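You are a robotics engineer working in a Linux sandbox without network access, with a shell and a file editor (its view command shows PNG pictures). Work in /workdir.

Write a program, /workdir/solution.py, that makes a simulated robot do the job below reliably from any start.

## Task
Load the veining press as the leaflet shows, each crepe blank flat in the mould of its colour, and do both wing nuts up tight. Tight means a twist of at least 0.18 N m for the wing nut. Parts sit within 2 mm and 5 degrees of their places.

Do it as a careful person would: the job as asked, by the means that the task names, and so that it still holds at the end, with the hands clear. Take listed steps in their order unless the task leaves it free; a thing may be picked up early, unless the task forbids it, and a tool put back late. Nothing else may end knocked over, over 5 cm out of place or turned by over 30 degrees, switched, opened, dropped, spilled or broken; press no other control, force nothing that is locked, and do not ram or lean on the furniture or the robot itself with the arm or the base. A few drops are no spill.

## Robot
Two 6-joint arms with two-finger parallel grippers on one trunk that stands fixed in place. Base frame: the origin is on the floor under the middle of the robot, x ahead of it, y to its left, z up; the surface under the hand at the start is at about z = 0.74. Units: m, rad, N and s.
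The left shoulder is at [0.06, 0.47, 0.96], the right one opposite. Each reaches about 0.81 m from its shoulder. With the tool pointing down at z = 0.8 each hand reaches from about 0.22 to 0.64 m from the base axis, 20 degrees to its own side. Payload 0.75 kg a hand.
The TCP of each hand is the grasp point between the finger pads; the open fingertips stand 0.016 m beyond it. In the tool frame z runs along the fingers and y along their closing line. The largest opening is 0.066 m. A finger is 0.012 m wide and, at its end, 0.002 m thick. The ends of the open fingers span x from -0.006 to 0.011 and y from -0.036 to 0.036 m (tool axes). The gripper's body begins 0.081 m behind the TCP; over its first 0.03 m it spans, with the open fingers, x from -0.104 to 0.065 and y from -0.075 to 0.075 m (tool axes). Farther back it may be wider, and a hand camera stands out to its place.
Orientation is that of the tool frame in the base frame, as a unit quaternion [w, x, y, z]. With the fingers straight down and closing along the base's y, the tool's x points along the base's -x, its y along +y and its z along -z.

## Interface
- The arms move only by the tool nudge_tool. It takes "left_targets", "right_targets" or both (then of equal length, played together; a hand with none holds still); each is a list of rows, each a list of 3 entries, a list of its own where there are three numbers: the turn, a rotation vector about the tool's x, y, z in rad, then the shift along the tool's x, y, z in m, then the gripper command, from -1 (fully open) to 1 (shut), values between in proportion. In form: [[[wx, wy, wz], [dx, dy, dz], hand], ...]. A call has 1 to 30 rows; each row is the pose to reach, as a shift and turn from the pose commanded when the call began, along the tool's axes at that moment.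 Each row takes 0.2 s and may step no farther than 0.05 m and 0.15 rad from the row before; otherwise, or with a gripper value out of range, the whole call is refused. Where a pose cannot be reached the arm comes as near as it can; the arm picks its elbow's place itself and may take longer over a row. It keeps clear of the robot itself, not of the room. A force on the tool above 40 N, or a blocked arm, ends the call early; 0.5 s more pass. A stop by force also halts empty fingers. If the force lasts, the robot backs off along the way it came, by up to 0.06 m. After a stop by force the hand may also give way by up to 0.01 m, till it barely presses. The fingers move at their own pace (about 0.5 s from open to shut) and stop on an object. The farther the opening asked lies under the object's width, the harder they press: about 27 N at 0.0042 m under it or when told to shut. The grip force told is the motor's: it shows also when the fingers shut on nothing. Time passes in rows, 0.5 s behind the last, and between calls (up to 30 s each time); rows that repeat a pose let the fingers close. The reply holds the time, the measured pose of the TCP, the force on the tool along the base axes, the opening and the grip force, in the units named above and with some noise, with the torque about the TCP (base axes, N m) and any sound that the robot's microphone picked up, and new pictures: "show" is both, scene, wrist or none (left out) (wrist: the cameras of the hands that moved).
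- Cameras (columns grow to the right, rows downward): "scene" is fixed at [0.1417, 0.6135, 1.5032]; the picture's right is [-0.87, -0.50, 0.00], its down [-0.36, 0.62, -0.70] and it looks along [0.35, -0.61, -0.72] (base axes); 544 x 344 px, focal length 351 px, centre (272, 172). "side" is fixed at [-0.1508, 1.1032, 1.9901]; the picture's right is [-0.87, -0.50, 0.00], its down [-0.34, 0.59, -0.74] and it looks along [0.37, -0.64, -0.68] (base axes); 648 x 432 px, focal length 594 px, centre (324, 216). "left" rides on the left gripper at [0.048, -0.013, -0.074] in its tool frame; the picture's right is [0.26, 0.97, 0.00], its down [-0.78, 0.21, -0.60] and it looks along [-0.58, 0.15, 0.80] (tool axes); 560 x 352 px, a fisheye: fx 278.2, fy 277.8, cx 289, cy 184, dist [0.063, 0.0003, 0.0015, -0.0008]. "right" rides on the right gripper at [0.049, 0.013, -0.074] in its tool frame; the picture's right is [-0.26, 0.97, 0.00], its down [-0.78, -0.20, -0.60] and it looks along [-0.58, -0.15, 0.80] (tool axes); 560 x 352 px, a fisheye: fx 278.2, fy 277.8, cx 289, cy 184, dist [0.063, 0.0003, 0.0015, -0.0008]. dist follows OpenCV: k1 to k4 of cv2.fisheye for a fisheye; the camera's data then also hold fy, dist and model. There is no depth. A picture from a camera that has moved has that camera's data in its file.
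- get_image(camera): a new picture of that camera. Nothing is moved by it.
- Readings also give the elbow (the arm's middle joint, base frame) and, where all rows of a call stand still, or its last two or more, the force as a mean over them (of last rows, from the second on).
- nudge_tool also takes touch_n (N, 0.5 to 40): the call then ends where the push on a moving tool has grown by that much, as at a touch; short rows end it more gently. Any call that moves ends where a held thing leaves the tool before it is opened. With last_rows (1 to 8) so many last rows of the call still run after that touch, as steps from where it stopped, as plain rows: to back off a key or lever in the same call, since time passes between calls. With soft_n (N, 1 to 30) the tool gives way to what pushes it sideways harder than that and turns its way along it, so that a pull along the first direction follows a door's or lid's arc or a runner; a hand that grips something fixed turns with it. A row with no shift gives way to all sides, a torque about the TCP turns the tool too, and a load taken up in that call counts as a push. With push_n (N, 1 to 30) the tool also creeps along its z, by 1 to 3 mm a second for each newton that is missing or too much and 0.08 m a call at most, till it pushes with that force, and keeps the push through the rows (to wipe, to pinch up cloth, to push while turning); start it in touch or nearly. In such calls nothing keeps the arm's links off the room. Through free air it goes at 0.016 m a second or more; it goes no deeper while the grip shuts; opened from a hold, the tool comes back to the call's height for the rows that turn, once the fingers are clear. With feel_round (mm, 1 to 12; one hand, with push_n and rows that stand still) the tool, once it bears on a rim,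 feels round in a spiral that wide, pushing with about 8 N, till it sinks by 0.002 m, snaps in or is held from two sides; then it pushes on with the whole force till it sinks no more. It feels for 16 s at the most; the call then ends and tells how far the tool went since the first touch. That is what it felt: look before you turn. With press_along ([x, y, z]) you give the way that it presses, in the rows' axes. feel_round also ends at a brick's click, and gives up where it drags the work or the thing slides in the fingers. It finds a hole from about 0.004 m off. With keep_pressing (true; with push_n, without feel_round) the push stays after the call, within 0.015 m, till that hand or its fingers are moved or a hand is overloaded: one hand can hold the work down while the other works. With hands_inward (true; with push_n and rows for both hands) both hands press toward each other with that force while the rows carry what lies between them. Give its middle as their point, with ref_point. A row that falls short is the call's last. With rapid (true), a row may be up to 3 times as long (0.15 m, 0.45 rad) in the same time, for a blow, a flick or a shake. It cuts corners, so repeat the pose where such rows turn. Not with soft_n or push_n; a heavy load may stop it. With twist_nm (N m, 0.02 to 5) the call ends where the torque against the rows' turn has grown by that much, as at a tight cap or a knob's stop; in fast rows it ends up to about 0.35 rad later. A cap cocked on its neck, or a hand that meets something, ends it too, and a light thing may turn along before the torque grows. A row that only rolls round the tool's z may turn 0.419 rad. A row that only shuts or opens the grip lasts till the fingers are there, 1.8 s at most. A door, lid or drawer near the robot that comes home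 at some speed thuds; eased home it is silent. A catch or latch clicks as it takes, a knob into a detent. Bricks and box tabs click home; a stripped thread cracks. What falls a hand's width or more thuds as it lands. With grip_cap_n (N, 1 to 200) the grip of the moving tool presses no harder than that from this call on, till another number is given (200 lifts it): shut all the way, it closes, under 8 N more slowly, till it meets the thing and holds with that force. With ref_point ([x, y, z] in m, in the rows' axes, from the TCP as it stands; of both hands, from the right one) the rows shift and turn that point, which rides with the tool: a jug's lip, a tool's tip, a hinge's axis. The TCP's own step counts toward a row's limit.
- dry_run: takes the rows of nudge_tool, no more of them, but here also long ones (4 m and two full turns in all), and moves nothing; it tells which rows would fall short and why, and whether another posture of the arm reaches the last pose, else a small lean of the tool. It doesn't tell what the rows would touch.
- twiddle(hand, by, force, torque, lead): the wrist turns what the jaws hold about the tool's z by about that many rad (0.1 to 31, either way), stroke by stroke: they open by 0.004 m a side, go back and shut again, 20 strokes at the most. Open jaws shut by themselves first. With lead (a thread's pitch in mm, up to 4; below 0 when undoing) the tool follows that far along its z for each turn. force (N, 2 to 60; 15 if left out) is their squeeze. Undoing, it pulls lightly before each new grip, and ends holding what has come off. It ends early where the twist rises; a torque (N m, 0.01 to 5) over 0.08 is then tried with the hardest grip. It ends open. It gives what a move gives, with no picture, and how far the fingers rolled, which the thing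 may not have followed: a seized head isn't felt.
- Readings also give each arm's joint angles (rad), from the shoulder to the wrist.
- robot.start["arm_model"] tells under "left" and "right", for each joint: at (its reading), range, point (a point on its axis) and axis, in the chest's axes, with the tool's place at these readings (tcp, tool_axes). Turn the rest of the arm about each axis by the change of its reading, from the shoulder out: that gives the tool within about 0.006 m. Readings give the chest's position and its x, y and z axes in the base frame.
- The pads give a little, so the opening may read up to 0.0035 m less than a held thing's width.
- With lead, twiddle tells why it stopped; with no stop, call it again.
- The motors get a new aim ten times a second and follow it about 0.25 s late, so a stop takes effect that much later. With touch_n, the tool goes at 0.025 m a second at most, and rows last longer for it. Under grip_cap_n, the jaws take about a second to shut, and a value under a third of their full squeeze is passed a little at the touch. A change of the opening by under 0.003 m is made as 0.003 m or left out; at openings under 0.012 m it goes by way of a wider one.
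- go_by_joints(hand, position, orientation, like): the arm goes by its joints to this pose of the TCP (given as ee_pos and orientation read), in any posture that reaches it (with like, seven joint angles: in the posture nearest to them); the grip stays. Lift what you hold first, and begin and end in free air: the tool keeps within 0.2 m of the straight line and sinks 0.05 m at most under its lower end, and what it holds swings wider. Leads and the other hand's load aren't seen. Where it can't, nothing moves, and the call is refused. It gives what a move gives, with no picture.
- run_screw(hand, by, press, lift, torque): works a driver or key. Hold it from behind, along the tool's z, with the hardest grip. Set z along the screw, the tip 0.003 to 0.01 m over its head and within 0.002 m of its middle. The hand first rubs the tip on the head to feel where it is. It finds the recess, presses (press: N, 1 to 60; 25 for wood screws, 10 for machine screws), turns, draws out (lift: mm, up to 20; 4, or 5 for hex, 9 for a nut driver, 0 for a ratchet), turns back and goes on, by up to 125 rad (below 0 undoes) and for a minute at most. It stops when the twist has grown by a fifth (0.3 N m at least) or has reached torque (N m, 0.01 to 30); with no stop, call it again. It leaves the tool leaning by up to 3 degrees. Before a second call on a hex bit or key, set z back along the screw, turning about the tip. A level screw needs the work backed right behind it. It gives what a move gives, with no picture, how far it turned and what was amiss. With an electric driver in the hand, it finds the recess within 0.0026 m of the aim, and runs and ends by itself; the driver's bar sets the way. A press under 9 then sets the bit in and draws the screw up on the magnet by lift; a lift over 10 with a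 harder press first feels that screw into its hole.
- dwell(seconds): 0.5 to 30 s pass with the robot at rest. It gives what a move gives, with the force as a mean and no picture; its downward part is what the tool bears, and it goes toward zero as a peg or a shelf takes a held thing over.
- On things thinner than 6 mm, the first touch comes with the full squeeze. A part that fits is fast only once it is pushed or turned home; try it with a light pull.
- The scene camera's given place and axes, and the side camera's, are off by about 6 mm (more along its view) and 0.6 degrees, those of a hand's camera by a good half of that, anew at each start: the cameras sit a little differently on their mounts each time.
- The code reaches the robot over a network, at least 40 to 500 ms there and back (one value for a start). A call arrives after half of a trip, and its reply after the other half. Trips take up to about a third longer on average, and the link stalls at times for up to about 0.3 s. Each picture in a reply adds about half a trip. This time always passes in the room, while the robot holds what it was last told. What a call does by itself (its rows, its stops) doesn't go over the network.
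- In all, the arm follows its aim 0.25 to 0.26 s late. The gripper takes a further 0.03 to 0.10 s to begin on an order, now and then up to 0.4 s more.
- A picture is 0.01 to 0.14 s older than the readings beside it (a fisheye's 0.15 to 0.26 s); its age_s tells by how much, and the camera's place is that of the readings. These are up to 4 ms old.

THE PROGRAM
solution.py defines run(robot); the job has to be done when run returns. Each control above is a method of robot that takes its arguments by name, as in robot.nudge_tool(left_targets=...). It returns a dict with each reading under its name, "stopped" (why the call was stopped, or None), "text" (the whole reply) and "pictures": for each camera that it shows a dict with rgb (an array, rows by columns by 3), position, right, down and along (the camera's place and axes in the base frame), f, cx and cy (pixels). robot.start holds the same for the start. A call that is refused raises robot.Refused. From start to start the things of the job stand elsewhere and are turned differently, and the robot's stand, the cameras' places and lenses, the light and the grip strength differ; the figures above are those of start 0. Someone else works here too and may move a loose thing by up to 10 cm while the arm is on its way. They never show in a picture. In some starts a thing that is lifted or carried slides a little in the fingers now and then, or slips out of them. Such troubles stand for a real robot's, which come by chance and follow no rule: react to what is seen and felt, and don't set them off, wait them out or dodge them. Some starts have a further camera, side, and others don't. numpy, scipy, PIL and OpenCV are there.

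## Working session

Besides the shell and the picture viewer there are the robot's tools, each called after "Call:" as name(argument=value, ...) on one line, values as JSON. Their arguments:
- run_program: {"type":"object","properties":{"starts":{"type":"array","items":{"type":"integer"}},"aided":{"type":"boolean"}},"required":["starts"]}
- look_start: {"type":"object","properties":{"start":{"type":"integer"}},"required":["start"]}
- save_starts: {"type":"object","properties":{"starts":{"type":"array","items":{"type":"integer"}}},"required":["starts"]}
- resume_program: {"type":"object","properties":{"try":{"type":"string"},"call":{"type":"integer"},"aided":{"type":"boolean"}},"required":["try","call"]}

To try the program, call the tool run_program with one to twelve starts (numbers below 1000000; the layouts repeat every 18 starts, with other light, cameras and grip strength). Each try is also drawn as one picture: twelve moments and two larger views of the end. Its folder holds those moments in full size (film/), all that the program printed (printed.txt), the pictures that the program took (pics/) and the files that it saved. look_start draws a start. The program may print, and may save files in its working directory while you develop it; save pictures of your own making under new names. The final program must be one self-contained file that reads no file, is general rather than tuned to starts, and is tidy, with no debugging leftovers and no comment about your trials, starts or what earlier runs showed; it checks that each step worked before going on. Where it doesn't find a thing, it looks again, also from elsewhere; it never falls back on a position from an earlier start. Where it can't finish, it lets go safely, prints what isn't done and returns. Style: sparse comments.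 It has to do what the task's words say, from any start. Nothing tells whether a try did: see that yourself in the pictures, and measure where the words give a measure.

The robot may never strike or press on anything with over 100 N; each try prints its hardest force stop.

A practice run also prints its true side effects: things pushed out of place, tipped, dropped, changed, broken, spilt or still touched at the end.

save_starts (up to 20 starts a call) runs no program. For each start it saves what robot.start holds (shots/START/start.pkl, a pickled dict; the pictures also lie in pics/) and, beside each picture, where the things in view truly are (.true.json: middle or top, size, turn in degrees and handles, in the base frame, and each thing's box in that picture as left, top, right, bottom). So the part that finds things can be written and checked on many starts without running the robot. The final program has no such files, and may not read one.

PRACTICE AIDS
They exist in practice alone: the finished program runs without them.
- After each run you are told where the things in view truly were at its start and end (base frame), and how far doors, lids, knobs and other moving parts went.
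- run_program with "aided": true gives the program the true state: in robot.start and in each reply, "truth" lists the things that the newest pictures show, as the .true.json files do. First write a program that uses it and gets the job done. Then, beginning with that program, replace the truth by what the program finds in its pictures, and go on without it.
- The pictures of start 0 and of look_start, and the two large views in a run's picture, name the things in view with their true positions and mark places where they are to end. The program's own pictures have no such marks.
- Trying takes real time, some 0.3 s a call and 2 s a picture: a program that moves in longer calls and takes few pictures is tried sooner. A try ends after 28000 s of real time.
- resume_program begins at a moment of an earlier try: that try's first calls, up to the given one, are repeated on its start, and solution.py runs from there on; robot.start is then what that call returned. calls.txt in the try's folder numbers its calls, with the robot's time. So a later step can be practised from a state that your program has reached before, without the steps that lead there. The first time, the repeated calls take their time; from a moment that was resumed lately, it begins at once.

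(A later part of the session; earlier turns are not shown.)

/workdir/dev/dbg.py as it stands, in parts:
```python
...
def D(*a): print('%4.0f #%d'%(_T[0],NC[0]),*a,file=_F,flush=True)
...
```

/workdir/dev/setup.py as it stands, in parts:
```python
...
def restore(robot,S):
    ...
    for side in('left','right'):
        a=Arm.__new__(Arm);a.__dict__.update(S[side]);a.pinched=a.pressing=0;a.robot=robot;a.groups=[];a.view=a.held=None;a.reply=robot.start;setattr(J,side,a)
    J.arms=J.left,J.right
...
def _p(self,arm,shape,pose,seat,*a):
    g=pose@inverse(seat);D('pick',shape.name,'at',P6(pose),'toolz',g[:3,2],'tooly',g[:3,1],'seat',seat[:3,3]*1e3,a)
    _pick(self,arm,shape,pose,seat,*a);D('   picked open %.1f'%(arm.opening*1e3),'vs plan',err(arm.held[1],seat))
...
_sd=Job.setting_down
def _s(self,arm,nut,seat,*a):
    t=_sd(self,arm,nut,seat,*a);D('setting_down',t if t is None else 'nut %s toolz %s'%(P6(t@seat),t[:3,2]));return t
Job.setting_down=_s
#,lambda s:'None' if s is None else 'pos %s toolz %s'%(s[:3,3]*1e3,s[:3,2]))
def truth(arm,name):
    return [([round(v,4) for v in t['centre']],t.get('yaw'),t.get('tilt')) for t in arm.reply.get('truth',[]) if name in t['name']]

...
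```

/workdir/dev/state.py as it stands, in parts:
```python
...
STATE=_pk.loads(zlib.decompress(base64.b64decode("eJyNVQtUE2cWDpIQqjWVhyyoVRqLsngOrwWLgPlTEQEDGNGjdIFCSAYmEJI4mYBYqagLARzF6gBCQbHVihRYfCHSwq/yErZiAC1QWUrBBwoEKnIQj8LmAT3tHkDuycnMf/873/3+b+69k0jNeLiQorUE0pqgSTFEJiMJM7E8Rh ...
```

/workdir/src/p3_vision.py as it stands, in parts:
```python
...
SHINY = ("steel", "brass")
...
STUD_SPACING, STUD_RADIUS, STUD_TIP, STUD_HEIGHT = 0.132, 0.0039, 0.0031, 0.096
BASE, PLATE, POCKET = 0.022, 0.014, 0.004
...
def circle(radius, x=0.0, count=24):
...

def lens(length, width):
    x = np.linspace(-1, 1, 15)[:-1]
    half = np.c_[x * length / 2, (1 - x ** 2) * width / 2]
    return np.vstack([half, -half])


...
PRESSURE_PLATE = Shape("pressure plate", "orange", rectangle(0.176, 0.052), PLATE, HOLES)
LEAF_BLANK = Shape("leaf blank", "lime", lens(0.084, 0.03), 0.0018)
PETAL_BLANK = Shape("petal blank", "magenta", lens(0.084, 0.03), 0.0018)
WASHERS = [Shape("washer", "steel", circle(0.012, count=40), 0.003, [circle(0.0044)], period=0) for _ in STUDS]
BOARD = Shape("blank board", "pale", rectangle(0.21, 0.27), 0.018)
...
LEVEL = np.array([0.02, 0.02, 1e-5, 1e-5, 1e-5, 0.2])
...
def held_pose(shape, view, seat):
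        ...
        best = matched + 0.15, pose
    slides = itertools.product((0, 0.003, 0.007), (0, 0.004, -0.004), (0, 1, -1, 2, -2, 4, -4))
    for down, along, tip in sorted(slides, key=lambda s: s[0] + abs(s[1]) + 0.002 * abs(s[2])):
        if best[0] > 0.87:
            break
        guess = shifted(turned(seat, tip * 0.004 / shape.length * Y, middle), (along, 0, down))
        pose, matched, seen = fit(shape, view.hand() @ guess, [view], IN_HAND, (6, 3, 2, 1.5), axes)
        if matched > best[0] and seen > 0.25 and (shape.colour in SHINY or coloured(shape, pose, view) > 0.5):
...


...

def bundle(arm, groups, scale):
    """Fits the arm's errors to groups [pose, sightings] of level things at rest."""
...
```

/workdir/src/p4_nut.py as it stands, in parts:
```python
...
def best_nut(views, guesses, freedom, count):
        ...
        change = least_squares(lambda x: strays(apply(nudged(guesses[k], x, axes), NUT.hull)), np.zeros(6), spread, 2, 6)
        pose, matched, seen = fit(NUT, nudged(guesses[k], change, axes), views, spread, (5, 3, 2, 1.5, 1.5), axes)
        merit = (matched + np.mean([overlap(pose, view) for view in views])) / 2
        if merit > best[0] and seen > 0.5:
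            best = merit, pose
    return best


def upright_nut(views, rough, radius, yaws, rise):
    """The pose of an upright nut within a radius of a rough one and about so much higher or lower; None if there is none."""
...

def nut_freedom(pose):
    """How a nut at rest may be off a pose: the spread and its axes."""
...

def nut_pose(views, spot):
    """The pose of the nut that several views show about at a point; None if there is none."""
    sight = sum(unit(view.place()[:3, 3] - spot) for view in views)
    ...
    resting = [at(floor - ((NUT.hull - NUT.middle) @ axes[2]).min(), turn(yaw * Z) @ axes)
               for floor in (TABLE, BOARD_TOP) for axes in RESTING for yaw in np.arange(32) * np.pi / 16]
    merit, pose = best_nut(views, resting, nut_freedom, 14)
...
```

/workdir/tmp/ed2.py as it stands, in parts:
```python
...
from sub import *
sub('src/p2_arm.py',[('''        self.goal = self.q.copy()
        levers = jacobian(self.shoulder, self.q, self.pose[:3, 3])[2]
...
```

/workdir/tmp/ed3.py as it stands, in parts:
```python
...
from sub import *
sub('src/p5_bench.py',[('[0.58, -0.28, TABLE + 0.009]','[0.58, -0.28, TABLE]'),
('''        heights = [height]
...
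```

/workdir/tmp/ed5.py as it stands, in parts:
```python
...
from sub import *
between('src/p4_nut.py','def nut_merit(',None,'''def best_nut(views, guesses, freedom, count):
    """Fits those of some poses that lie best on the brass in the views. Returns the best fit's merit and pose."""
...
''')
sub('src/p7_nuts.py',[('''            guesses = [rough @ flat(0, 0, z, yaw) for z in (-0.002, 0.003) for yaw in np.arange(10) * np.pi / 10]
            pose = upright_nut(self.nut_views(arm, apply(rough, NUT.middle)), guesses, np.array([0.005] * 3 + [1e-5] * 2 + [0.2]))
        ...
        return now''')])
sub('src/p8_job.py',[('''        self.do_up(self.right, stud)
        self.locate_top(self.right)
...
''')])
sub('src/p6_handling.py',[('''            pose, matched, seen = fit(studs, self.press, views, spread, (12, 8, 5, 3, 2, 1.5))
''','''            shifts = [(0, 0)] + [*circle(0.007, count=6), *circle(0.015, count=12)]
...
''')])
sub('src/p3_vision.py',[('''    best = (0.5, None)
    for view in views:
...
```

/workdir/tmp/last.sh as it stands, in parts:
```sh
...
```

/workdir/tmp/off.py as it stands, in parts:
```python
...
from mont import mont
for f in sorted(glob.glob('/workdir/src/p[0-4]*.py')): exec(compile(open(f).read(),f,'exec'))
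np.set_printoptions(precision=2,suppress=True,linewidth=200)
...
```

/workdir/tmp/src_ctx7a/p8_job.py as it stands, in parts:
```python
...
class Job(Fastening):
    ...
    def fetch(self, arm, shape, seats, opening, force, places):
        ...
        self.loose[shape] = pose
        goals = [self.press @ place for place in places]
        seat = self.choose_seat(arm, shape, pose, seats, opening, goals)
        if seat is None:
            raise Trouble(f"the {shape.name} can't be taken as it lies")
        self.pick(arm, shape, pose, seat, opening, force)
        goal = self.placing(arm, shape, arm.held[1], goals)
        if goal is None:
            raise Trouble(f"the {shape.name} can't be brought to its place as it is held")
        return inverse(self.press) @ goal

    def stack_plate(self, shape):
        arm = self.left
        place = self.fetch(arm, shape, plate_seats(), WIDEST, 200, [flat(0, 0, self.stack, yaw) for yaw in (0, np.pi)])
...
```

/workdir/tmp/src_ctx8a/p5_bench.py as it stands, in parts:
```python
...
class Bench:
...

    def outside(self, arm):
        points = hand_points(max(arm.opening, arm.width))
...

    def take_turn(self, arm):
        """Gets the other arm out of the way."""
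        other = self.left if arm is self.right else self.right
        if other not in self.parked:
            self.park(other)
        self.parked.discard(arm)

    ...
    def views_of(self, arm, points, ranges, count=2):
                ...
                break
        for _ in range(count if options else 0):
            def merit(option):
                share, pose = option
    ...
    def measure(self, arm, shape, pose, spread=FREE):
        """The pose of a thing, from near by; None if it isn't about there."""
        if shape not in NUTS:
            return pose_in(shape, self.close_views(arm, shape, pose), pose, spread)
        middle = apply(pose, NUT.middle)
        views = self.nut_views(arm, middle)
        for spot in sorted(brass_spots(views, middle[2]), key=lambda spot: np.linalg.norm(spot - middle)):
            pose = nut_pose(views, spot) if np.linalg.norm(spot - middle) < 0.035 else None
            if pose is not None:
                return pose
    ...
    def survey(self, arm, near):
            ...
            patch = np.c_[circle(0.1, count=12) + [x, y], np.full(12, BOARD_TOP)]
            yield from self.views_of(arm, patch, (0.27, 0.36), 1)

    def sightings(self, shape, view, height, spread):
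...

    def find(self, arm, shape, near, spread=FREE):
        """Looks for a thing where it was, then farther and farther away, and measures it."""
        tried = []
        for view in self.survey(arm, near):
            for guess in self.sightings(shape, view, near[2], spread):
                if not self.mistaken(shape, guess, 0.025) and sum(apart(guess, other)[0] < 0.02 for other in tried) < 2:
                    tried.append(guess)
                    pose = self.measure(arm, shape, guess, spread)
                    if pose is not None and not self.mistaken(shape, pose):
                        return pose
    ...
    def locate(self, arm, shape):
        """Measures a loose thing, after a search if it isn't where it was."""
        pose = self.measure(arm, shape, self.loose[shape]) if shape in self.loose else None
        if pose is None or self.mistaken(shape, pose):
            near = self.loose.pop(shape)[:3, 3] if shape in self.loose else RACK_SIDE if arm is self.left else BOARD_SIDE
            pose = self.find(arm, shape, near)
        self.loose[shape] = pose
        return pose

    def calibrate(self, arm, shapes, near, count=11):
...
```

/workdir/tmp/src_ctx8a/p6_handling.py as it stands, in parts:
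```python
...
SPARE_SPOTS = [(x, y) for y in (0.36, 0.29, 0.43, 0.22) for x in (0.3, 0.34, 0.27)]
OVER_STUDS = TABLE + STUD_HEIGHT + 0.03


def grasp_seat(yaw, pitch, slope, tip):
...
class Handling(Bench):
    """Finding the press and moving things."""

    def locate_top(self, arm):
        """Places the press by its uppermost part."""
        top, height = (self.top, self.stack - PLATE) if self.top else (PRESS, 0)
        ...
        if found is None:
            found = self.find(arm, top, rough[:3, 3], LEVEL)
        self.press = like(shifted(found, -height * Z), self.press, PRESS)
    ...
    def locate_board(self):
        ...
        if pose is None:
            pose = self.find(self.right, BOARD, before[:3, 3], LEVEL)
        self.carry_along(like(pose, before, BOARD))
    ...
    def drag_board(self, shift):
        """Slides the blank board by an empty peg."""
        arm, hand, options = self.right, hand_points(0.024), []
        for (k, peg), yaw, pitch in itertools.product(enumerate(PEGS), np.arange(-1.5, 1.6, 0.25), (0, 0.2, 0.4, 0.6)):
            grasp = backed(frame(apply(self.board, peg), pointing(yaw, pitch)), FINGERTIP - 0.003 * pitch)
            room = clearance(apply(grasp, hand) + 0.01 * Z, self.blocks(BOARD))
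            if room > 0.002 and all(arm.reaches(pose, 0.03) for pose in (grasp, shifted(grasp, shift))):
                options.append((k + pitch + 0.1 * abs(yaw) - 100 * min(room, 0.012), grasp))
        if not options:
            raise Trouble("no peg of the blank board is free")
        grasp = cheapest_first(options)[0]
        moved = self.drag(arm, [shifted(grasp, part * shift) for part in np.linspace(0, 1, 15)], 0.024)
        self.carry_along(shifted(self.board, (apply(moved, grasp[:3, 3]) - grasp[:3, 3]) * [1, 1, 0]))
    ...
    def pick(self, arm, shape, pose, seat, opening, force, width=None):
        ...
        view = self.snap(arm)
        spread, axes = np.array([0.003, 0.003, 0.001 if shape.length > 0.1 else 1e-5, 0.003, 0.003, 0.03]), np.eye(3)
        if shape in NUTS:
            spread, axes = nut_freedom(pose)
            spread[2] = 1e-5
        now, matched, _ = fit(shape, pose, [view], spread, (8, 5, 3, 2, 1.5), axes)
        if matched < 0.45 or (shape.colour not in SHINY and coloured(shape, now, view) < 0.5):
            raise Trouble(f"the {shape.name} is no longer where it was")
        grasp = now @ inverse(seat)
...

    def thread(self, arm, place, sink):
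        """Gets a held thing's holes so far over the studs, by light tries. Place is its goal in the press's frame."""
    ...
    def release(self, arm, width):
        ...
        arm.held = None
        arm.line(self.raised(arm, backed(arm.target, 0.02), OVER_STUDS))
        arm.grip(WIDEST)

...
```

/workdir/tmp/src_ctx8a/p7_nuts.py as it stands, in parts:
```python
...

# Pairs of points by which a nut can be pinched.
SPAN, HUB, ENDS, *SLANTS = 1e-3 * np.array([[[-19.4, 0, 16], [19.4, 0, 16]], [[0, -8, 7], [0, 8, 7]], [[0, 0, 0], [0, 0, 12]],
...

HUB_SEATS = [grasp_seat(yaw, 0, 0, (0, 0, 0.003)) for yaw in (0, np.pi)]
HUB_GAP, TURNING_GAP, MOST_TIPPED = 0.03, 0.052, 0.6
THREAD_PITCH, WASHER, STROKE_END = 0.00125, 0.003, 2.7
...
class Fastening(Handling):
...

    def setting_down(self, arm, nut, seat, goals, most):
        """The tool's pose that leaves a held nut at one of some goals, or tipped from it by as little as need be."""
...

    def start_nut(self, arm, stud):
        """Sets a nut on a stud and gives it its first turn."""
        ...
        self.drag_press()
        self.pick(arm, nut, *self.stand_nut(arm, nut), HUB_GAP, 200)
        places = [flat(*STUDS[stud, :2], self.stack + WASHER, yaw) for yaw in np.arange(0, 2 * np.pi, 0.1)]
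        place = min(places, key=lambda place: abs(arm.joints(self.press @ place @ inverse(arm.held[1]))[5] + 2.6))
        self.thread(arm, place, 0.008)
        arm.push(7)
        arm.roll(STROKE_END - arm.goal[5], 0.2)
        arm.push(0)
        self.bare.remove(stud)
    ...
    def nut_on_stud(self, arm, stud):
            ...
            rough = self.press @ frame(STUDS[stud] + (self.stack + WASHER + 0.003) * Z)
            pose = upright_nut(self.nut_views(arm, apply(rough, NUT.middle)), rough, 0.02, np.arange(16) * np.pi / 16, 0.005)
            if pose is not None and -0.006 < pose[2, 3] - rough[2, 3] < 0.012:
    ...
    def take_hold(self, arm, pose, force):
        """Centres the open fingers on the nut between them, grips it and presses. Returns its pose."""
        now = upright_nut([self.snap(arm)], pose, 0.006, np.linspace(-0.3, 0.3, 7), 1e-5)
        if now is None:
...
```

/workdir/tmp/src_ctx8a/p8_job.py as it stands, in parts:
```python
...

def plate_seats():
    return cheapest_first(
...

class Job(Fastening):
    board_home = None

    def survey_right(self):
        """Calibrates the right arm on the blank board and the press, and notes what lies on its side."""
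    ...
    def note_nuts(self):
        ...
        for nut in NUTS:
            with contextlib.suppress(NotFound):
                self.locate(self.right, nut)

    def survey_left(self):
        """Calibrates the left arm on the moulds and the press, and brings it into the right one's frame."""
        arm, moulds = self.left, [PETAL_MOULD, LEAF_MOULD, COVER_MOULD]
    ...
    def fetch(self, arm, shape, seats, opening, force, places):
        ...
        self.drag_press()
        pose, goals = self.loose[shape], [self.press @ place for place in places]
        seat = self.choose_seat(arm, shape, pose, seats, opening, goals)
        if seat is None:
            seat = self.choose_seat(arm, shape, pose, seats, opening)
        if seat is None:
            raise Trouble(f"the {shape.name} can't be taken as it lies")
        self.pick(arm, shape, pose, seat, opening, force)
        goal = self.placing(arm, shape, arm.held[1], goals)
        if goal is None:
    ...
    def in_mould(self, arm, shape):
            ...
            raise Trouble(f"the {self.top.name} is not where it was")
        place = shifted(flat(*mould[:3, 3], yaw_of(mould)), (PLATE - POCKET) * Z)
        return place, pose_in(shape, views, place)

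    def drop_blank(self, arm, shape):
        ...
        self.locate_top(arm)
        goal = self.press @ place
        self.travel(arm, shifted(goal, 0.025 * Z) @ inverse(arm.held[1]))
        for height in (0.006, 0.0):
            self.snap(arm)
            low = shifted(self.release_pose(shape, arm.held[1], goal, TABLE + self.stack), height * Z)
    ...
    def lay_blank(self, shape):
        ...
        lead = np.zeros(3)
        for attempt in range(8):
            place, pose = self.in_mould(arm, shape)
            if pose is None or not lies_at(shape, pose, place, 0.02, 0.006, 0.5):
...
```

View /workdir/tmp/o.png

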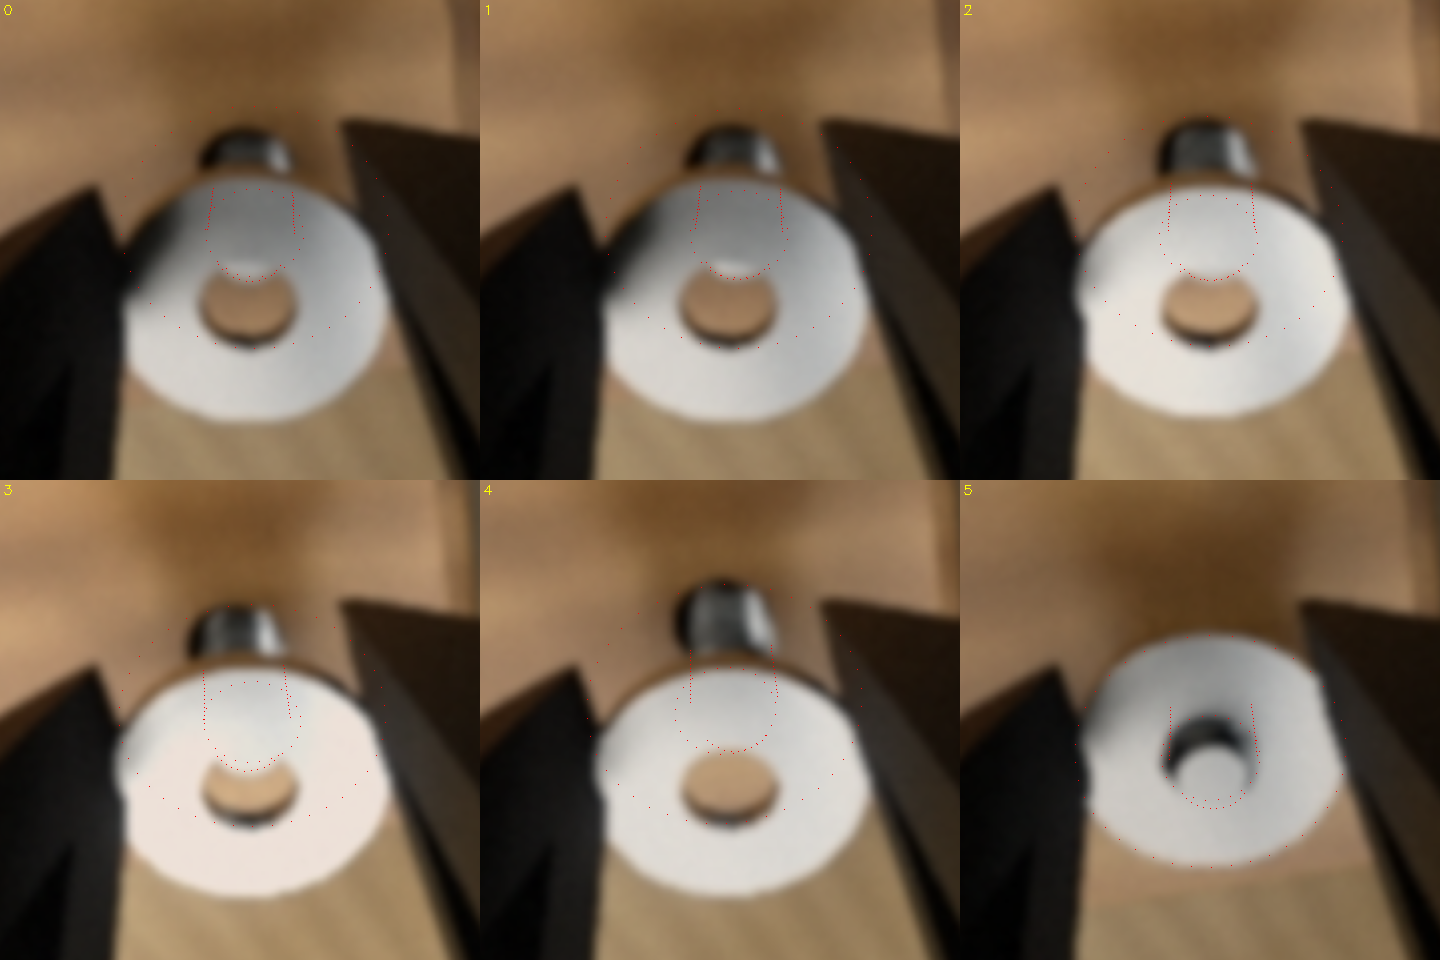

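```bash
cd /workdir; python3 - <<'E'
import sys;sys.path.insert(0,'/workdir/tmp')
from sub import *
P2,P3,P4,P5,P6,P7,P8=['/workdir/src/'+n for n in('p2_arm.py','p3_vision.py','p4_nut.py','p5_bench.py','p6_handling.py','p7_nuts.py','p8_job.py')]
sub(P3,[('''def lens(length, width):
    x = np.linspace(-1, 1, 15)[:-1]
    half = np.c_[x * length / 2, (1 - x ** 2) * width / 2]
    return np.vstack([half, -half])
''','''def leaf(length, width):
    """A blank's outline. It lies a little behind the middle of the wire."""
    x = np.linspace(-1, 1, 15)[:-1]
    half = np.c_[x * length / 2, (1 - x ** 2) * width / 2]
    return np.vstack([half, -half]) - [0.0009, 0]
'''),('"lime", lens(','"lime", leaf('),('"magenta", lens(','"magenta", leaf('),
('''    slides = itertools.product((0, 0.003, 0.007), (0, 0.004, -0.004), (0, 1, -1, 2, -2, 4, -4))
    for down, along, tip in sorted(slides, key=lambda s: s[0] + abs(s[1]) + 0.002 * abs(s[2])):
        if best[0] > 0.87:
            break
        guess = shifted(turned(seat, tip * 0.004 / shape.length * Y, middle), (along, 0, down))
''','''    spins = (0, 0.3, -0.3, 0.6, -0.6) if shape in NUTS and seat[2, 2] < -0.7 else (0,)
    slides = itertools.product((0, 0.003, 0.007), (0, 0.004, -0.004), (0, 1, -1, 2, -2, 4, -4), spins)
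    for down, along, tip, spin in sorted(slides, key=lambda s: abs(np.array(s)) @ [1, 1, 0.002, 0.01])[:100]:
        if best[0] > (0.78 if shape in NUTS else 0.87):
            break
        guess = shifted(turned(seat @ flat(0, 0, 0, spin), tip * 0.004 / shape.length * Y, middle), (along, 0, down))
''')])
sub(P4,[('''        pose, matched, seen = fit(NUT, nudged(guesses[k], change, axes), views, spread, (5, 3, 2, 1.5, 1.5), axes)
        merit = (matched + np.mean([overlap(pose, view) for view in views])) / 2
        if merit > best[0] and seen > 0.5:
            best = merit, pose
    return best
''','''        for guess in (guesses[k], nudged(guesses[k], change, axes)):
            pose, matched, seen = fit(NUT, guess, views, spread, (5, 3, 2, 1.5, 1.5), axes)
            merit = (matched + np.mean([overlap(pose, view) for view in views])) / 2
            if merit > best[0] and seen > 0.5:
                best = merit, pose
    return best
'''),
('def nut_pose(views, spot):\n    """The pose of the nut that several views show about at a point; None if there is none."""','def nut_pose(views, spot, floors):\n    """The pose of the nut that several views show about at a point, over one of some floors; None if there is none."""'),
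('for floor in (TABLE, BOARD_TOP) for axes','for floor in floors for axes')])
between(P4,'def upright_nut(','def nut_freedom','''def upright_nut(views, rough):
    """The pose of an upright nut within 2 cm of a rough one, and about as high; None if there is none."""
    steps = np.linspace(-0.02, 0.02, 15)
    guesses = [rough @ flat(x, y, 0, yaw) for x, y, yaw in itertools.product(steps, steps, np.arange(16) * np.pi / 16)]
    merit, pose = best_nut(views, guesses, lambda _: (np.array([0.005, 0.005, 0.005, 1e-5, 1e-5, 0.2]), np.eye(3)), 10)
    return pose if merit > 0.55 else None


def nut_near(view, rough):
    """The pose of a nut that has at most slid a little from a rough one; None if there is none."""
    spread, axes = nut_freedom(rough)
    shifts = [(0, 0), *circle(0.002, count=6), *circle(0.0045, count=12)]
    fits = [fit(NUT, shifted(rough, (x, y, 0)), [view], spread * [1, 1, 0.01, 1, 1, 1], (6, 4, 3, 2, 1.5), axes) for x, y in shifts]
    pose, matched, _ = max(fits, key=lambda result: result[1])
    return pose if matched > 0.45 and overlap(pose, view) > 0.3 else None


''')
sub(P5,[('''        for spot in sorted(brass_spots(views, middle[2]), key=lambda spot: np.linalg.norm(spot - middle)):
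            pose = nut_pose(views, spot) if np.linalg.norm(spot - middle) < 0.035 else None
''','''        spots = [spot for spot in brass_spots(views, middle[2]) if np.linalg.norm(spot - middle) < 0.035]
        for spot in sorted(spots, key=lambda spot: np.linalg.norm(spot - middle)) or [middle]:
            pose = nut_pose(views, spot, self.floors(spot))
'''),
('''    def outside(self, arm):''','''    def floors(self, point):
        """The heights of the surfaces about under a point."""
        under = [(into, size) for into, size in self.blocks() if np.all(abs(apply(into, point)[:2]) < size[:2] + 0.015)]
        return {TABLE} | {round(size[2] - into[2, 3], 4) for into, size in under if size[:2].min() > 0.022}

    def outside(self, arm):'''),
('''        other = self.left if arm is self.right else self.right
        if other not in self.parked:
            self.park(other)
''','''        if self.other(arm) not in self.parked:
            self.park(self.other(arm))
'''),
('''    def take_turn(self, arm):''','''    def other(self, arm):
        return self.left if arm is self.right else self.right

    def take_turn(self, arm):'''),
('''        if shape not in NUTS:
            return pose_in(shape, self.close_views(arm, shape, pose), pose, spread)
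        middle = apply(pose, NUT.middle)
''','''        if shape not in NUTS:
            return pose_in(shape, self.close_views(arm, shape, pose), pose, spread)
        middle = apply(pose, NUT.middle)
'''),
('''    def find(self, arm, shape, near, spread=FREE):
        """Looks for a thing where it was, then farther and farther away, and measures it."""
        tried = []
        for view in self.survey(arm, near):
            for guess in self.sightings(shape, view, near[2], spread):
''','''    def find(self, arm, shape, last, spread=FREE):
        """Looks for a thing about its last pose, then farther and farther away, and measures it."""
        tried = []
        for view in self.survey(arm, last[:3, 3]):
            for guess in self.sightings(shape, view, last[2, 3], spread):
'''),
('pose = self.measure(arm, shape, guess, spread)\n','pose = self.measure(arm, shape, like(guess, last, shape), spread)\n'),
('''        for _ in range(count if options else 0):
''','''        if not options:
            raise NotFound(f"the {arm.side} camera can't get a view")
        for _ in range(count):
'''),
('''            yield from self.views_of(arm, patch, (0.27, 0.36), 1)
''','''            with contextlib.suppress(NotFound):
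                yield from self.views_of(arm, patch, (0.27, 0.36), 1)
'''),
('''        """Measures a loose thing, after a search if it isn't where it was."""
        pose = self.measure(arm, shape, self.loose[shape]) if shape in self.loose else None
        if pose is None or self.mistaken(shape, pose):
            near = self.loose.pop(shape)[:3, 3] if shape in self.loose else RACK_SIDE if arm is self.left else BOARD_SIDE
            pose = self.find(arm, shape, near)
        self.loose[shape] = pose
        return pose
''','''        """Measures a loose thing. If it isn't where it was, this arm looks for it, then the other one."""
        last = self.loose.get(shape, frame(RACK_SIDE if arm is self.left else BOARD_SIDE))
        for seeker in (arm, self.other(arm))[:1 + bool(self.rack is not None)]:
            with contextlib.suppress(NotFound):
                pose = self.measure(seeker, shape, last) if shape in self.loose else None
                if pose is None or self.mistaken(shape, pose):
                    pose = self.find(seeker, shape, last)
                self.loose[shape] = pose
                return pose
        raise NotFound(f"the {shape.name} was not found")
'''),
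('''                    pose = self.measure(arm, shape, like(guess, last, shape), spread)
                    if pose is not None and not self.mistaken(shape, pose):
                        return pose
''','''                    with contextlib.suppress(NotFound):
                        pose = self.measure(arm, shape, like(guess, last, shape), spread)
                        if pose is not None and not self.mistaken(shape, pose):
                            return pose
'''),
])
sub(P6,[('self.find(arm, top, rough[:3, 3], LEVEL)','self.find(arm, top, rough, LEVEL)'),
('self.find(self.right, BOARD, before[:3, 3], LEVEL)','self.find(self.right, BOARD, before, LEVEL)'),
('''        """Slides the blank board by an empty peg."""
        arm, hand, options = self.right, hand_points(0.024), []
        for (k, peg), yaw, pitch in itertools.product(enumerate(PEGS), np.arange(-1.5, 1.6, 0.25), (0, 0.2, 0.4, 0.6)):
            grasp''','''        """Slides the blank board by an empty peg, rather by the one that leaves it turned as it was at first."""
        arm, hand, options = self.right, hand_points(0.024), []
        for peg, yaw, pitch in itertools.product(PEGS, np.arange(-1.5, 1.6, 0.25), (0, 0.2, 0.4, 0.6)):
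            swing = np.cross(self.board[:3, :3] @ peg, shift)[2] / BOARD_SWAY ** 2
            askew = abs(yaw_of(inverse(self.board_home) @ self.board) + swing)
            grasp'''),
('options.append((k + pitch','options.append((6 * askew + pitch'),
('OVER_STUDS = TABLE + STUD_HEIGHT + 0.03\n','OVER_STUDS = TABLE + STUD_HEIGHT + 0.03\nBOARD_SWAY = 0.146\n'),
('''    """Finding the press and moving things."""
''','''    """Finding the press and moving things."""

    board_home = None
'''),
('''        spread, axes = np.array([0.003, 0.003, 0.001 if shape.length > 0.1 else 1e-5, 0.003, 0.003, 0.03]), np.eye(3)
        if shape in NUTS:
            spread, axes = nut_freedom(pose)
            spread[2] = 1e-5
        now, matched, _ = fit(shape, pose, [view], spread, (8, 5, 3, 2, 1.5), axes)
        if matched < 0.45 or (shape.colour not in SHINY and coloured(shape, now, view) < 0.5):
            raise''','''        now = nut_near(view, pose) if shape in NUTS else pose_near(shape, view, pose)
        if now is None:
            raise'''),
('''        arm.line(self.raised(arm, backed(arm.target, 0.02), OVER_STUDS))
''','''        arm.line(backed(arm.target, 0.02), 0.01)
        arm.line(self.raised(arm, arm.target, OVER_STUDS))
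'''),
('''    def thread(self, arm, place, sink):''','''    def plan_shove(self, arm, shape):
        """The arm, its first touch and the shift that bring a thing into the open, toward the arm that needs it."""
        pose, hand, blocks, plans = self.loose[shape], hand_points(0.002), self.blocks(shape), []
        hull = apply(pose, shape.hull)[::len(shape.hull) // 60 + 1]
        walls = [(into, size) for into, size in blocks if size[2] - into[2, 3] > hull[:, 2].min() + 0.004]
        hull[:, 2] = TABLE
        spot = apply(pose, NUT.middle) + HUB_RADIUS * Z if shape in NUTS else apply(pose, shape.height * Z)
        for _ in range(1500):
            pusher, (skew, pitch, way, length) = self.arms[self.random.integers(2)], self.random.uniform(-1, 1, 4)
            axes = pointing(np.arctan2(*(spot - pusher.shoulder)[1::-1]) + 2 * skew, 0.8 * pitch)
            touch = backed(frame(spot + 0.006 * abs(axes[2, 0]) * Z, axes), FINGERTIP)
            shifts = np.linspace(0, 0.05 + 0.025 * length, 7)[:, None] * heading(np.pi * way)
            if all(pusher.reaches(shifted(touch, shift), 0.03) for shift in (0.03 * Z, -0.006 * Z, shifts[-1], shifts[-1] + 0.03 * Z)):
                room = [distances(hull + shift, walls).min() for shift in shifts]
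                jam = max(min(room[0], 0.003) - min(room), 0) + max(0.002 - min(clearance(apply(touch, hand) + shift + 0.003 * Z, blocks) for shift in shifts), 0)
                far = max(abs(np.linalg.norm((spot + shifts[-1] - arm.shoulder)[:2]) - 0.45) - 0.1, 0)
                if jam < 0.003:
                    cost = 10 * jam + 0.6 * far - min(room[-1], 0.035) + 0.02 * abs(pitch) + 0.01 * (pusher is not arm) + 0.05 * length * 0.025
                    plans.append((cost, (pusher, touch, shifts[-1])))
        if not plans:
            raise Trouble(f"the {shape.name} can't be reached as it lies")
        return cheapest_first(plans)[0]

    def shove(self, arm, shape):
        """Slides a thing that can't be gripped as it lies, under the shut fingertips."""
        pusher, touch, shift = self.plan_shove(arm, shape)
        if pusher is not arm:
            moved = -self.loose[shape][:3, 3] + self.locate(pusher, shape)[:3, 3]
            if np.linalg.norm(moved) > 0.015:
                return
            touch = shifted(touch, moved)
        self.take_turn(pusher)
        pusher.grip(0.002)
        self.travel(pusher, shifted(touch, 0.03 * Z))
        pusher.line(shifted(touch, 0.004 * Z))
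        pusher.settle(shifted(touch, 0.004 * Z), 0.0015, tries=3)
        pusher.line(shifted(touch, -0.005 * Z), 0.003)
        pusher.push(4)
        pusher.line(shifted(pusher.pose, shift), 0.005)
        pusher.push(0)
        self.loose[shape] = shifted(self.loose[shape], (pusher.pose - touch)[:3, 3] * [1, 1, 0])
        pusher.line(shifted(pusher.pose, 0.01 * Z), 0.004)
        pusher.line(self.raised(pusher, pusher.target, OVER_STUDS))
        pusher.grip(WIDEST)

    def thread(self, arm, place, sink):'''),
])
sub(P3,[('def bundle(arm','''def pose_near(shape, view, rough):
    """The pose of a thing that has at most slid a little from a measured one; None if it isn't there."""
    spread = np.array([0.003, 0.003, 0.001 if shape.length > 0.1 else 1e-5, 0.003, 0.003, 0.03])
    pose, matched, _ = fit(shape, rough, [view], spread, (8, 5, 3, 2, 1.5))
    return pose if matched > 0.45 and (shape.colour in SHINY or coloured(shape, pose, view) > 0.5) else None


def bundle(arm''')])
between(P7,'# Pairs of points','HUB_SEATS =','''# Pairs of points by which a nut can be pinched: across its hub, and the hub's two faces.
HUB, ENDS = np.array([[[0, -HUB_RADIUS, 0.007], [0, HUB_RADIUS, 0.007]], [[0, 0, 0], [0, 0, HUB_HEIGHT]]])


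def nut_grips(pose):
    """Grips for moving a nut as it lies, each with its risk."""
    floor, wings = apply(pose, NUT.hull)[:, 2].min(), pose[:3, 0]
    errors = (0, 0.15, -0.15, 0.3, -0.3, 0.45, -0.45)
    for (pair, depth), side in itertools.product(((HUB, 0.004), (ENDS, 0)), (1, -1)):
        start, end = apply(pose, pair)
        line = side * unit(end - start)
        for skew, slant, pitch in itertools.product(errors[:5], errors, np.arange(-0.7, 0.95, 0.1) if abs(line[2]) < 0.72 else []):
            axes = pointing(np.arctan2(-line[0], line[1]) + skew, pitch, np.arcsin(line[2]) + slant)
            tip = (start + end) / 2 + axes @ [0.004 * (wings @ axes[:, 0]) * (wings @ axes[:, 2]), 0, depth]
            tip -= max(floor + abs(axes[2, :2]) @ [0.006, NUT_GAP / 2] - tip[2], 0) / abs(axes[2, 2]) * axes[:, 2]
            shallow = depth - (tip - (start + end) / 2) @ axes[:, 2]
            risk = 3 * abs(skew) + 2 * abs(slant) + 0.5 * abs(pitch) + abs(wings @ axes[:, 2]) + abs(line[2]) + 200 * shallow
            if shallow < 0.005:
                yield risk, (inverse(backed(frame(tip, axes), FINGERTIP)) @ pose, pair)


def squared(seat, pair):
    """A nut's seat once the pads lie flat on it."""
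    start, end = apply(seat, pair)
    line, middle = unit(end - start) * np.sign((end - start)[1]), (start + end) / 2
    return shifted(turned(seat, np.cross(line, Y), middle), -middle[1] * Y)


''')
sub(P7,[('HUB_GAP, TURNING_GAP, MOST_TIPPED = 0.03, 0.052, 0.6','NUT_GAP, TURNING_GAP, MOST_LEAN = 0.027, 0.052, 1.1')])
between(P7,'    def setting_down(','    def start_nut(','''    def setting_down(self, arm, nut, seat, opening):
        """The tool's pose that stands a held nut on the pressure plate, or leaves it so little tipped that it drops upright."""
        blocks, options = self.blocks(nut), []
        lean = np.arccos(-seat[2, 2])
        for extra, x, yaw in itertools.product((0, 0.1, 0.2), (0, 0.012, -0.012), np.arange(32) * np.pi / 16):
            goal = self.press @ flat(x, 0, self.stack, yaw)
            tool, tipped = goal @ inverse(seat), max(lean - MOST_LEAN, 0) + extra
            tool = turned(tool, tipped * unit(np.cross(tool[:3, 2], -Z) + 1e-9), goal[:3, 3])
            lowest = min(apply(tool @ seat, NUT.hull)[:, 2].min(), apply(tool, fingertips(arm.opening))[:, 2].min())
            tool = shifted(tool, (goal[2, 3] - lowest) * Z)
            if self.feasible(arm, tool, opening, blocks):
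                q, body = arm.joints(tool), apply(tool, [p for p in hand_points(opening) if p[2] < -0.02])
                options.append((10 * extra + 20 * abs(x) + 0.2 * abs(q[5]) - min(q[4], 0.9) - 50 * min(clearance(body, blocks), 0.02), tool))
        if not options:
            raise Trouble("a wing nut can't be set down as it is held")
        return cheapest_first(options)[0]

    def put_aside(self, arm):
        """A nut is stood on the pressure plate: only so high up can the hand lean far enough."""
        nut = arm.held[0]
        if nut not in NUTS:
            return super().put_aside(arm)
        self.locate_top(arm)
        opening = arm.opening + 0.008
        tool = self.setting_down(arm, nut, arm.held[1], opening)
        self.travel(arm, shifted(tool, 0.02 * Z))
        arm.line(shifted(tool, 0.005 * Z))
        arm.settle(shifted(tool, 0.005 * Z), 0.0015, tries=3, height=1)
        arm.line(shifted(tool, -0.002 * Z), 0.003)
        self.loose[nut] = flat(*apply(arm.pose, arm.held[1][:3, 3])[:2], TABLE + self.stack, 0)
        self.release(arm, opening)

    def shift_nut(self, arm, nut):
        pose, blocks = self.loose[nut], self.blocks(nut)
        grips = cheapest_first((risk + self.random.uniform(0, 0.1), grip) for risk, grip in nut_grips(pose))
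        seat, pair = next((grip for grip in grips if self.feasible(arm, pose @ inverse(grip[0]), NUT_GAP, blocks)), (None, None))
        if seat is None:
            return self.shove(arm, nut)
        self.pick(arm, nut, pose, seat, NUT_GAP, 12, 0.012)
        if arm.opening < np.linalg.norm(pair[1] - pair[0]):
            arm.held = nut, squared(arm.held[1], pair)
        self.put_aside(arm)

    def stand_nut(self, arm, nut):
        """Gets a nut upright to where it can be taken from straight above. Returns its pose and the grip."""
        for _ in range(6):
            pose = self.locate(arm, nut)
            level = flat(*pose[:3, 3], yaw_of(pose))
            seats = sorted(HUB_SEATS, key=lambda seat: abs(arm.joints(level @ inverse(seat))[5]))
            seat = self.choose_seat(arm, nut, level, seats, NUT_GAP) if tilt_of(pose) < 0.12 else None
            if seat is not None:
                return level, seat
            self.shift_nut(arm, nut)
        raise Trouble("a wing nut would not stand")

''')
sub(P7,[('*self.stand_nut(arm, nut), HUB_GAP, 200)','*self.stand_nut(arm, nut), NUT_GAP, 200)'),
('''        self.thread(arm, place, 0.008)
''','''        self.thread(arm, place, 0.008)
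        if arm.held[1][2, 2] > -np.cos(0.12):
            raise Trouble("a wing nut has tipped in the fingers")
'''),
('rough, 0.02, np.arange(16) * np.pi / 16, 0.005)','rough)'),
('upright_nut([self.snap(arm)], pose, 0.006, np.linspace(-0.3, 0.3, 7), 1e-5)','nut_near(self.snap(arm), pose)')])
sub(P8,[('''class Job(Fastening):
    board_home = None

''','''class Job(Fastening):
'''),
('''        pose, goals = self.loose[shape], [self.press @ place for place in places]
        seat = self.choose_seat(arm, shape, pose, seats, opening, goals)
        if seat is None:
            seat = self.choose_seat(arm, shape, pose, seats, opening)
        if seat is None:
            raise Trouble(f"the {shape.name} can't be taken as it lies")
        self.pick(arm, shape, pose, seat, opening, force)
''','''        goals = [self.press @ place for place in places]
        for _ in range(5):
            choices = (self.choose_seat(arm, shape, self.loose[shape], seats, opening, aims) for aims in (goals, []))
            seat = next((seat for seat in choices if seat is not None), None)
            if seat is not None:
                break
            self.shove(arm, shape)
            self.locate(arm, shape)
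        else:
            raise Trouble(f"the {shape.name} can't be taken as it lies")
        self.pick(arm, shape, self.loose[shape], seat, opening, force)
'''),
('''        place = shifted(flat(*mould[:3, 3], yaw_of(mould)), (PLATE - POCKET) * Z)
''','''        place = like(shifted(flat(*mould[:3, 3], yaw_of(mould)), (PLATE - POCKET) * Z), self.loose[shape], shape)
'''),
('''        goal = self.press @ place
        self.travel(arm, shifted(goal, 0.025 * Z) @ inverse(arm.held[1]))
''','''        goal = self.press @ place
        goal = shifted(goal, DROP_DRIFT * (goal @ inverse(arm.held[1]))[:3, 0] * [1, 1, 0])
        self.travel(arm, shifted(goal, 0.025 * Z) @ inverse(arm.held[1]))
'''),
('def plate_seats():','DROP_DRIFT = 0.0009  # a blank lands this much ahead of where the hand camera sees it\n\n\ndef plate_seats():'),
('for attempt in range(8):\n            try','for attempt in range(12):\n            try')])
sub('/workdir/dev/setup.py',[("a.reply=robot.start;setattr","a.reply=robot.start;a.read(robot.start);setattr"),
("def _s(self,arm,nut,seat,*a):\n    t=_sd(self,arm,nut,seat,*a);D('setting_down',t if t is None else 'nut %s toolz %s'%(P6(t@seat),t[:3,2]));return t","def _s(self,arm,nut,seat,*a):\n    t=_sd(self,arm,nut,seat,*a);D('setting_down nut %s toolz %s q %s'%(P6(t@seat),t[:3,2],arm.joints(t)));return t\n_psh=Job.plan_shove\ndef _sh(self,arm,shape):\n    r=_psh(self,arm,shape);D('shove',shape.name,r[0].side,'toolz',r[1][:3,2],'by',r[2]*1e3);return r\nJob.plan_shove=_sh"),
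("'seat',seat[:3,3]*1e3,a)","'seat',seat[:3,3]*1e3)")])
E
cat > dev/e37.py <<'E'

def FILM(J,name):
    o=J.right.robot.get_image(camera='scene');NC[0]+=1
    D('TRUTH',name,[([round(v*1e3) for v in t['centre']],t.get('yaw'),t.get('tilt')) for t in o.get('truth',[]) if 'nut' in t['name']])
_rel=Job.release
def _rl(self,arm,w):
    arm.look();D('   before release',P6(arm.pose@arm.held[1]) if arm.held else '','F',arm.reply['right_contact_force']);_rel(self,arm,w)
Job.release=_rl
@guarded
def run(robot):
    J=restore(robot,STATE);arm=J.right;J.washered=[0,1];arm.resync()
    for nut in NUTS:
        J.persist(J.stand_nut,arm,nut);FILM(J,'stood')
        J.pick(arm,nut,*J.stand_nut(arm,nut),NUT_GAP,200)
        tool=flat(0.36,-0.30+0.07*NUTS.index(nut),TABLE+0.001,0)@inverse(arm.held[1]);tool=min((tool,tool@flat(0,0,0,np.pi)),key=lambda t:abs(arm.joints(t)[5]))
        J.travel(arm,shifted(tool,0.03*Z));arm.line(tool);J.loose[nut]=tool@arm.held[1];_rel(J,arm,0.03)
E
python3 tmp/emb.py runs/055_start3/put_washer_1.pkl; ./build.sh dev/dbg.py dev/setup.py dev/state.py dev/e37.py; grep -n "Trouble\b" dev/setup.py | head -3
```

```text
63:        except Trouble as e: D('!! TROUBLE',e);raise
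```

Call:
resume_program(try="055_start3", call=958, aided=true)

```text
start 3: the program ran to its end; ended at 1864 s after 70 calls; force stops 0; side effects: none; picture: runs/056_start3/film.png
truly, at the start (base frame, m): veining press base middle [0.501, -0.02, 0.788], turned -9.0 degrees; leaf mould middle [0.571, 0.293, 0.773], turned -73.0 degrees; wired leaf blank middle [0.687, -0.331, 0.767], turned -92.0 degrees; petal mould middle [0.426, 0.248, 0.773], turned -73.0 degrees; wired petal blank middle [0.622, -0.329, 0.767], turned -92.0 degrees; cover mould middle [0.644, 0.316, 0.773], turned -73.0 degrees; pressure plate middle [0.499, 0.27, 0.773], turned -73.0 degrees; thick washer middle [0.489, -0.265, 0.767], turned -92.0 degrees; thick washer middle [0.486, -0.385, 0.767], turned -92.0 degrees; wing nut middle [0.619, -0.454, 0.748], turned 7.0 degrees; wing nut middle [0.556, -0.352, 0.766], turned -143.0 degrees; blank board middle [0.587, -0.328, 0.755], turned -92.0 degrees; blue linen napkin middle [0.527, -0.61, 0.76], its own corners [[0.514, -0.612, 0.741], [0.455, -0.666, 0.741], [0.544, -0.642, 0.787], [0.643, -0.587, 0.741]], 16% lying open; mould board middle [0.535, 0.282, 0.753], turned -73.0 degrees
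truly, at the end (base frame, m): veining press base middle [0.33, -0.009, 0.788], turned -24.0 degrees; leaf mould middle [0.33, -0.009, 0.769], turned 156.0 degrees; wired leaf blank middle [0.331, -0.009, 0.773], turned -24.0 degrees; petal mould middle [0.329, -0.01, 0.783], turned 156.0 degrees; wired petal blank middle [0.331, -0.01, 0.787], turned -24.0 degrees; cover mould middle [0.33, -0.01, 0.797], turned 156.0 degrees; pressure plate middle [0.33, -0.01, 0.811], turned 156.0 degrees; thick washer middle [0.39, -0.036, 0.819], turned 27.0 degrees; wing nut middle [0.611, -0.467, 0.748], turned 8.0 degrees; wing nut middle [0.5, -0.366, 0.766], turned -146.0 degrees; blue linen napkin middle [0.527, -0.61, 0.76], its own corners [[0.514, -0.612, 0.741], [0.455, -0.666, 0.741], [0.544, -0.642, 0.787], [0.643, -0.587, 0.741]], 16% lying open; blank board middle [0.535, -0.342, 0.755], turned -95.0 degrees; mould board middle [0.535, 0.282, 0.753], turned -73.0 degrees; yellow t-shirt middle [0.568, 0.568, 0.775], its own corners (two of the hem, then the upper outer ends) [[0.628, 0.593, 0.741], [0.578, 0.546, 0.741], [0.464, 0.58, 0.742], [0.544, 0.608, 0.741]], the middle of its top edge [0.553, 0.589, 0.817], 17% lying open
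Trouble: the wing nut was not found
Trouble: the wing nut was not found
Trouble: the wing nut was not found
Trouble: the wing nut was not found
Trouble: the wing nut was not found
Trouble: the wing nut was not found
Trouble: the wing nut was not found
Trouble: the wing nut was not found
Trouble: the wing nut was not found
Trouble: the wing nut was not found
Trouble: the wing nut was not found
Trouble: the wing nut was not found
```

```bash
cd /workdir; cat $(sh tmp/last.sh)/dbg.txt | cut -c1-190
```

```text
1760 #10 measure right wing nut -> (609.5 -439.0 748.2 yaw 9.5 tilt 90.0 roll 19)
1760 #10 shove wing nut right toolz [ 0.    0.01 -1.  ] by [ -5.83 -52.97   0.  ]
1787 #24 measure right wing nut TROUBLE the right camera can't get a view
1790 #25 measure left wing nut TROUBLE the left camera can't get a view
1790 #25 !! TROUBLE the wing nut was not found
1794 #28 recover right -> None
1795 #29 measure right wing nut TROUBLE the right camera can't get a view
1795 #29 measure left wing nut TROUBLE the left camera can't get a view
1795 #29 !! TROUBLE the wing nut was not found
1801 #32 recover right -> None
1802 #33 measure right wing nut TROUBLE the right camera can't get a view
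1802 #33 measure left wing nut TROUBLE the left camera can't get a view
1802 #33 !! TROUBLE the wing nut was not found
1807 #36 recover right -> None
1808 #37 measure right wing nut TROUBLE the right camera can't get a view
1808 #37 measure left wing nut TROUBLE the left camera can't get a view
1808 #37 !! TROUBLE the wing nut was not found
1814 #40 recover right -> None
1815 #41 measure right wing nut TROUBLE the right camera can't get a view
1815 #41 measure left wing nut TROUBLE the left camera can't get a view
1815 #41 !! TROUBLE the wing nut was not found
1821 #44 recover right -> None
1822 #45 measure right wing nut TROUBLE the right camera can't get a view
1822 #45 measure left wing nut TROUBLE the left camera can't get a view
1822 #45 !! TROUBLE the wing nut was not found
1827 #48 recover right -> None
1828 #49 measure right wing nut TROUBLE the right camera can't get a view
1828 #49 measure left wing nut TROUBLE the left camera can't get a view
1828 #49 !! TROUBLE the wing nut was not found
1834 #52 recover right -> None
1835 #53 measure right wing nut TROUBLE the right camera can't get a view
1835 #53 measure left wing nut TROUBLE the left camera can't get a view
1835 #53 !! TROUBLE the wing nut was not found
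1840 #56 recover right -> None
1841 #57 measure right wing nut TROUBLE the right camera can't get a view
1841 #57 measure left wing nut TROUBLE the left camera can't get a view
1841 #57 !! TROUBLE the wing nut was not found
1847 #60 recover right -> None
1848 #61 measure right wing nut TROUBLE the right camera can't get a view
1848 #61 measure left wing nut TROUBLE the left camera can't get a view
1848 #61 !! TROUBLE the wing nut was not found
1854 #64 recover right -> None
1854 #65 measure right wing nut TROUBLE the right camera can't get a view
1854 #65 measure left wing nut TROUBLE the left camera can't get a view
1854 #65 !! TROUBLE the wing nut was not found
1860 #68 recover right -> None
1861 #69 measure right wing nut TROUBLE the right camera can't get a view
1861 #69 measure left wing nut TROUBLE the left camera can't get a view
1861 #69 !! TROUBLE the wing nut was not found
1861 #69 == stand_nut_<<run_path>.Arm_object_at_0x7f047367c190>_wing_nut FAILED
1861 #70 TRUTH stood [([611, -467, 748], 8.0, 90), ([500, -366, 766], -146.0, 90)]
1861 #70 measure right wing nut TROUBLE the right camera can't get a view
1861 #70 measure left wing nut TROUBLE the left camera can't get a view
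1861 #70 Traceback (most recent call last):
  File "solution.py", line 2062, in run
    try: f(robot)
         ~^^^^^^^
  File "solution.py", line 2180, in run
    J.pick(arm,nut,*J.stand_nut(arm,nut),NUT_GAP,200)
                    ~~~~~~~~~~~^^^^^^^^^
  File "solution.py", line 1671, in stand_nut
    pose = self.locate(arm, nut)
  File "solution.py", line 1231, in locate
    raise NotFound(f"the {shape.name} was not found")
<run_path>.NotFound: the wing nut was not found

1861 #70 cpu 41
```

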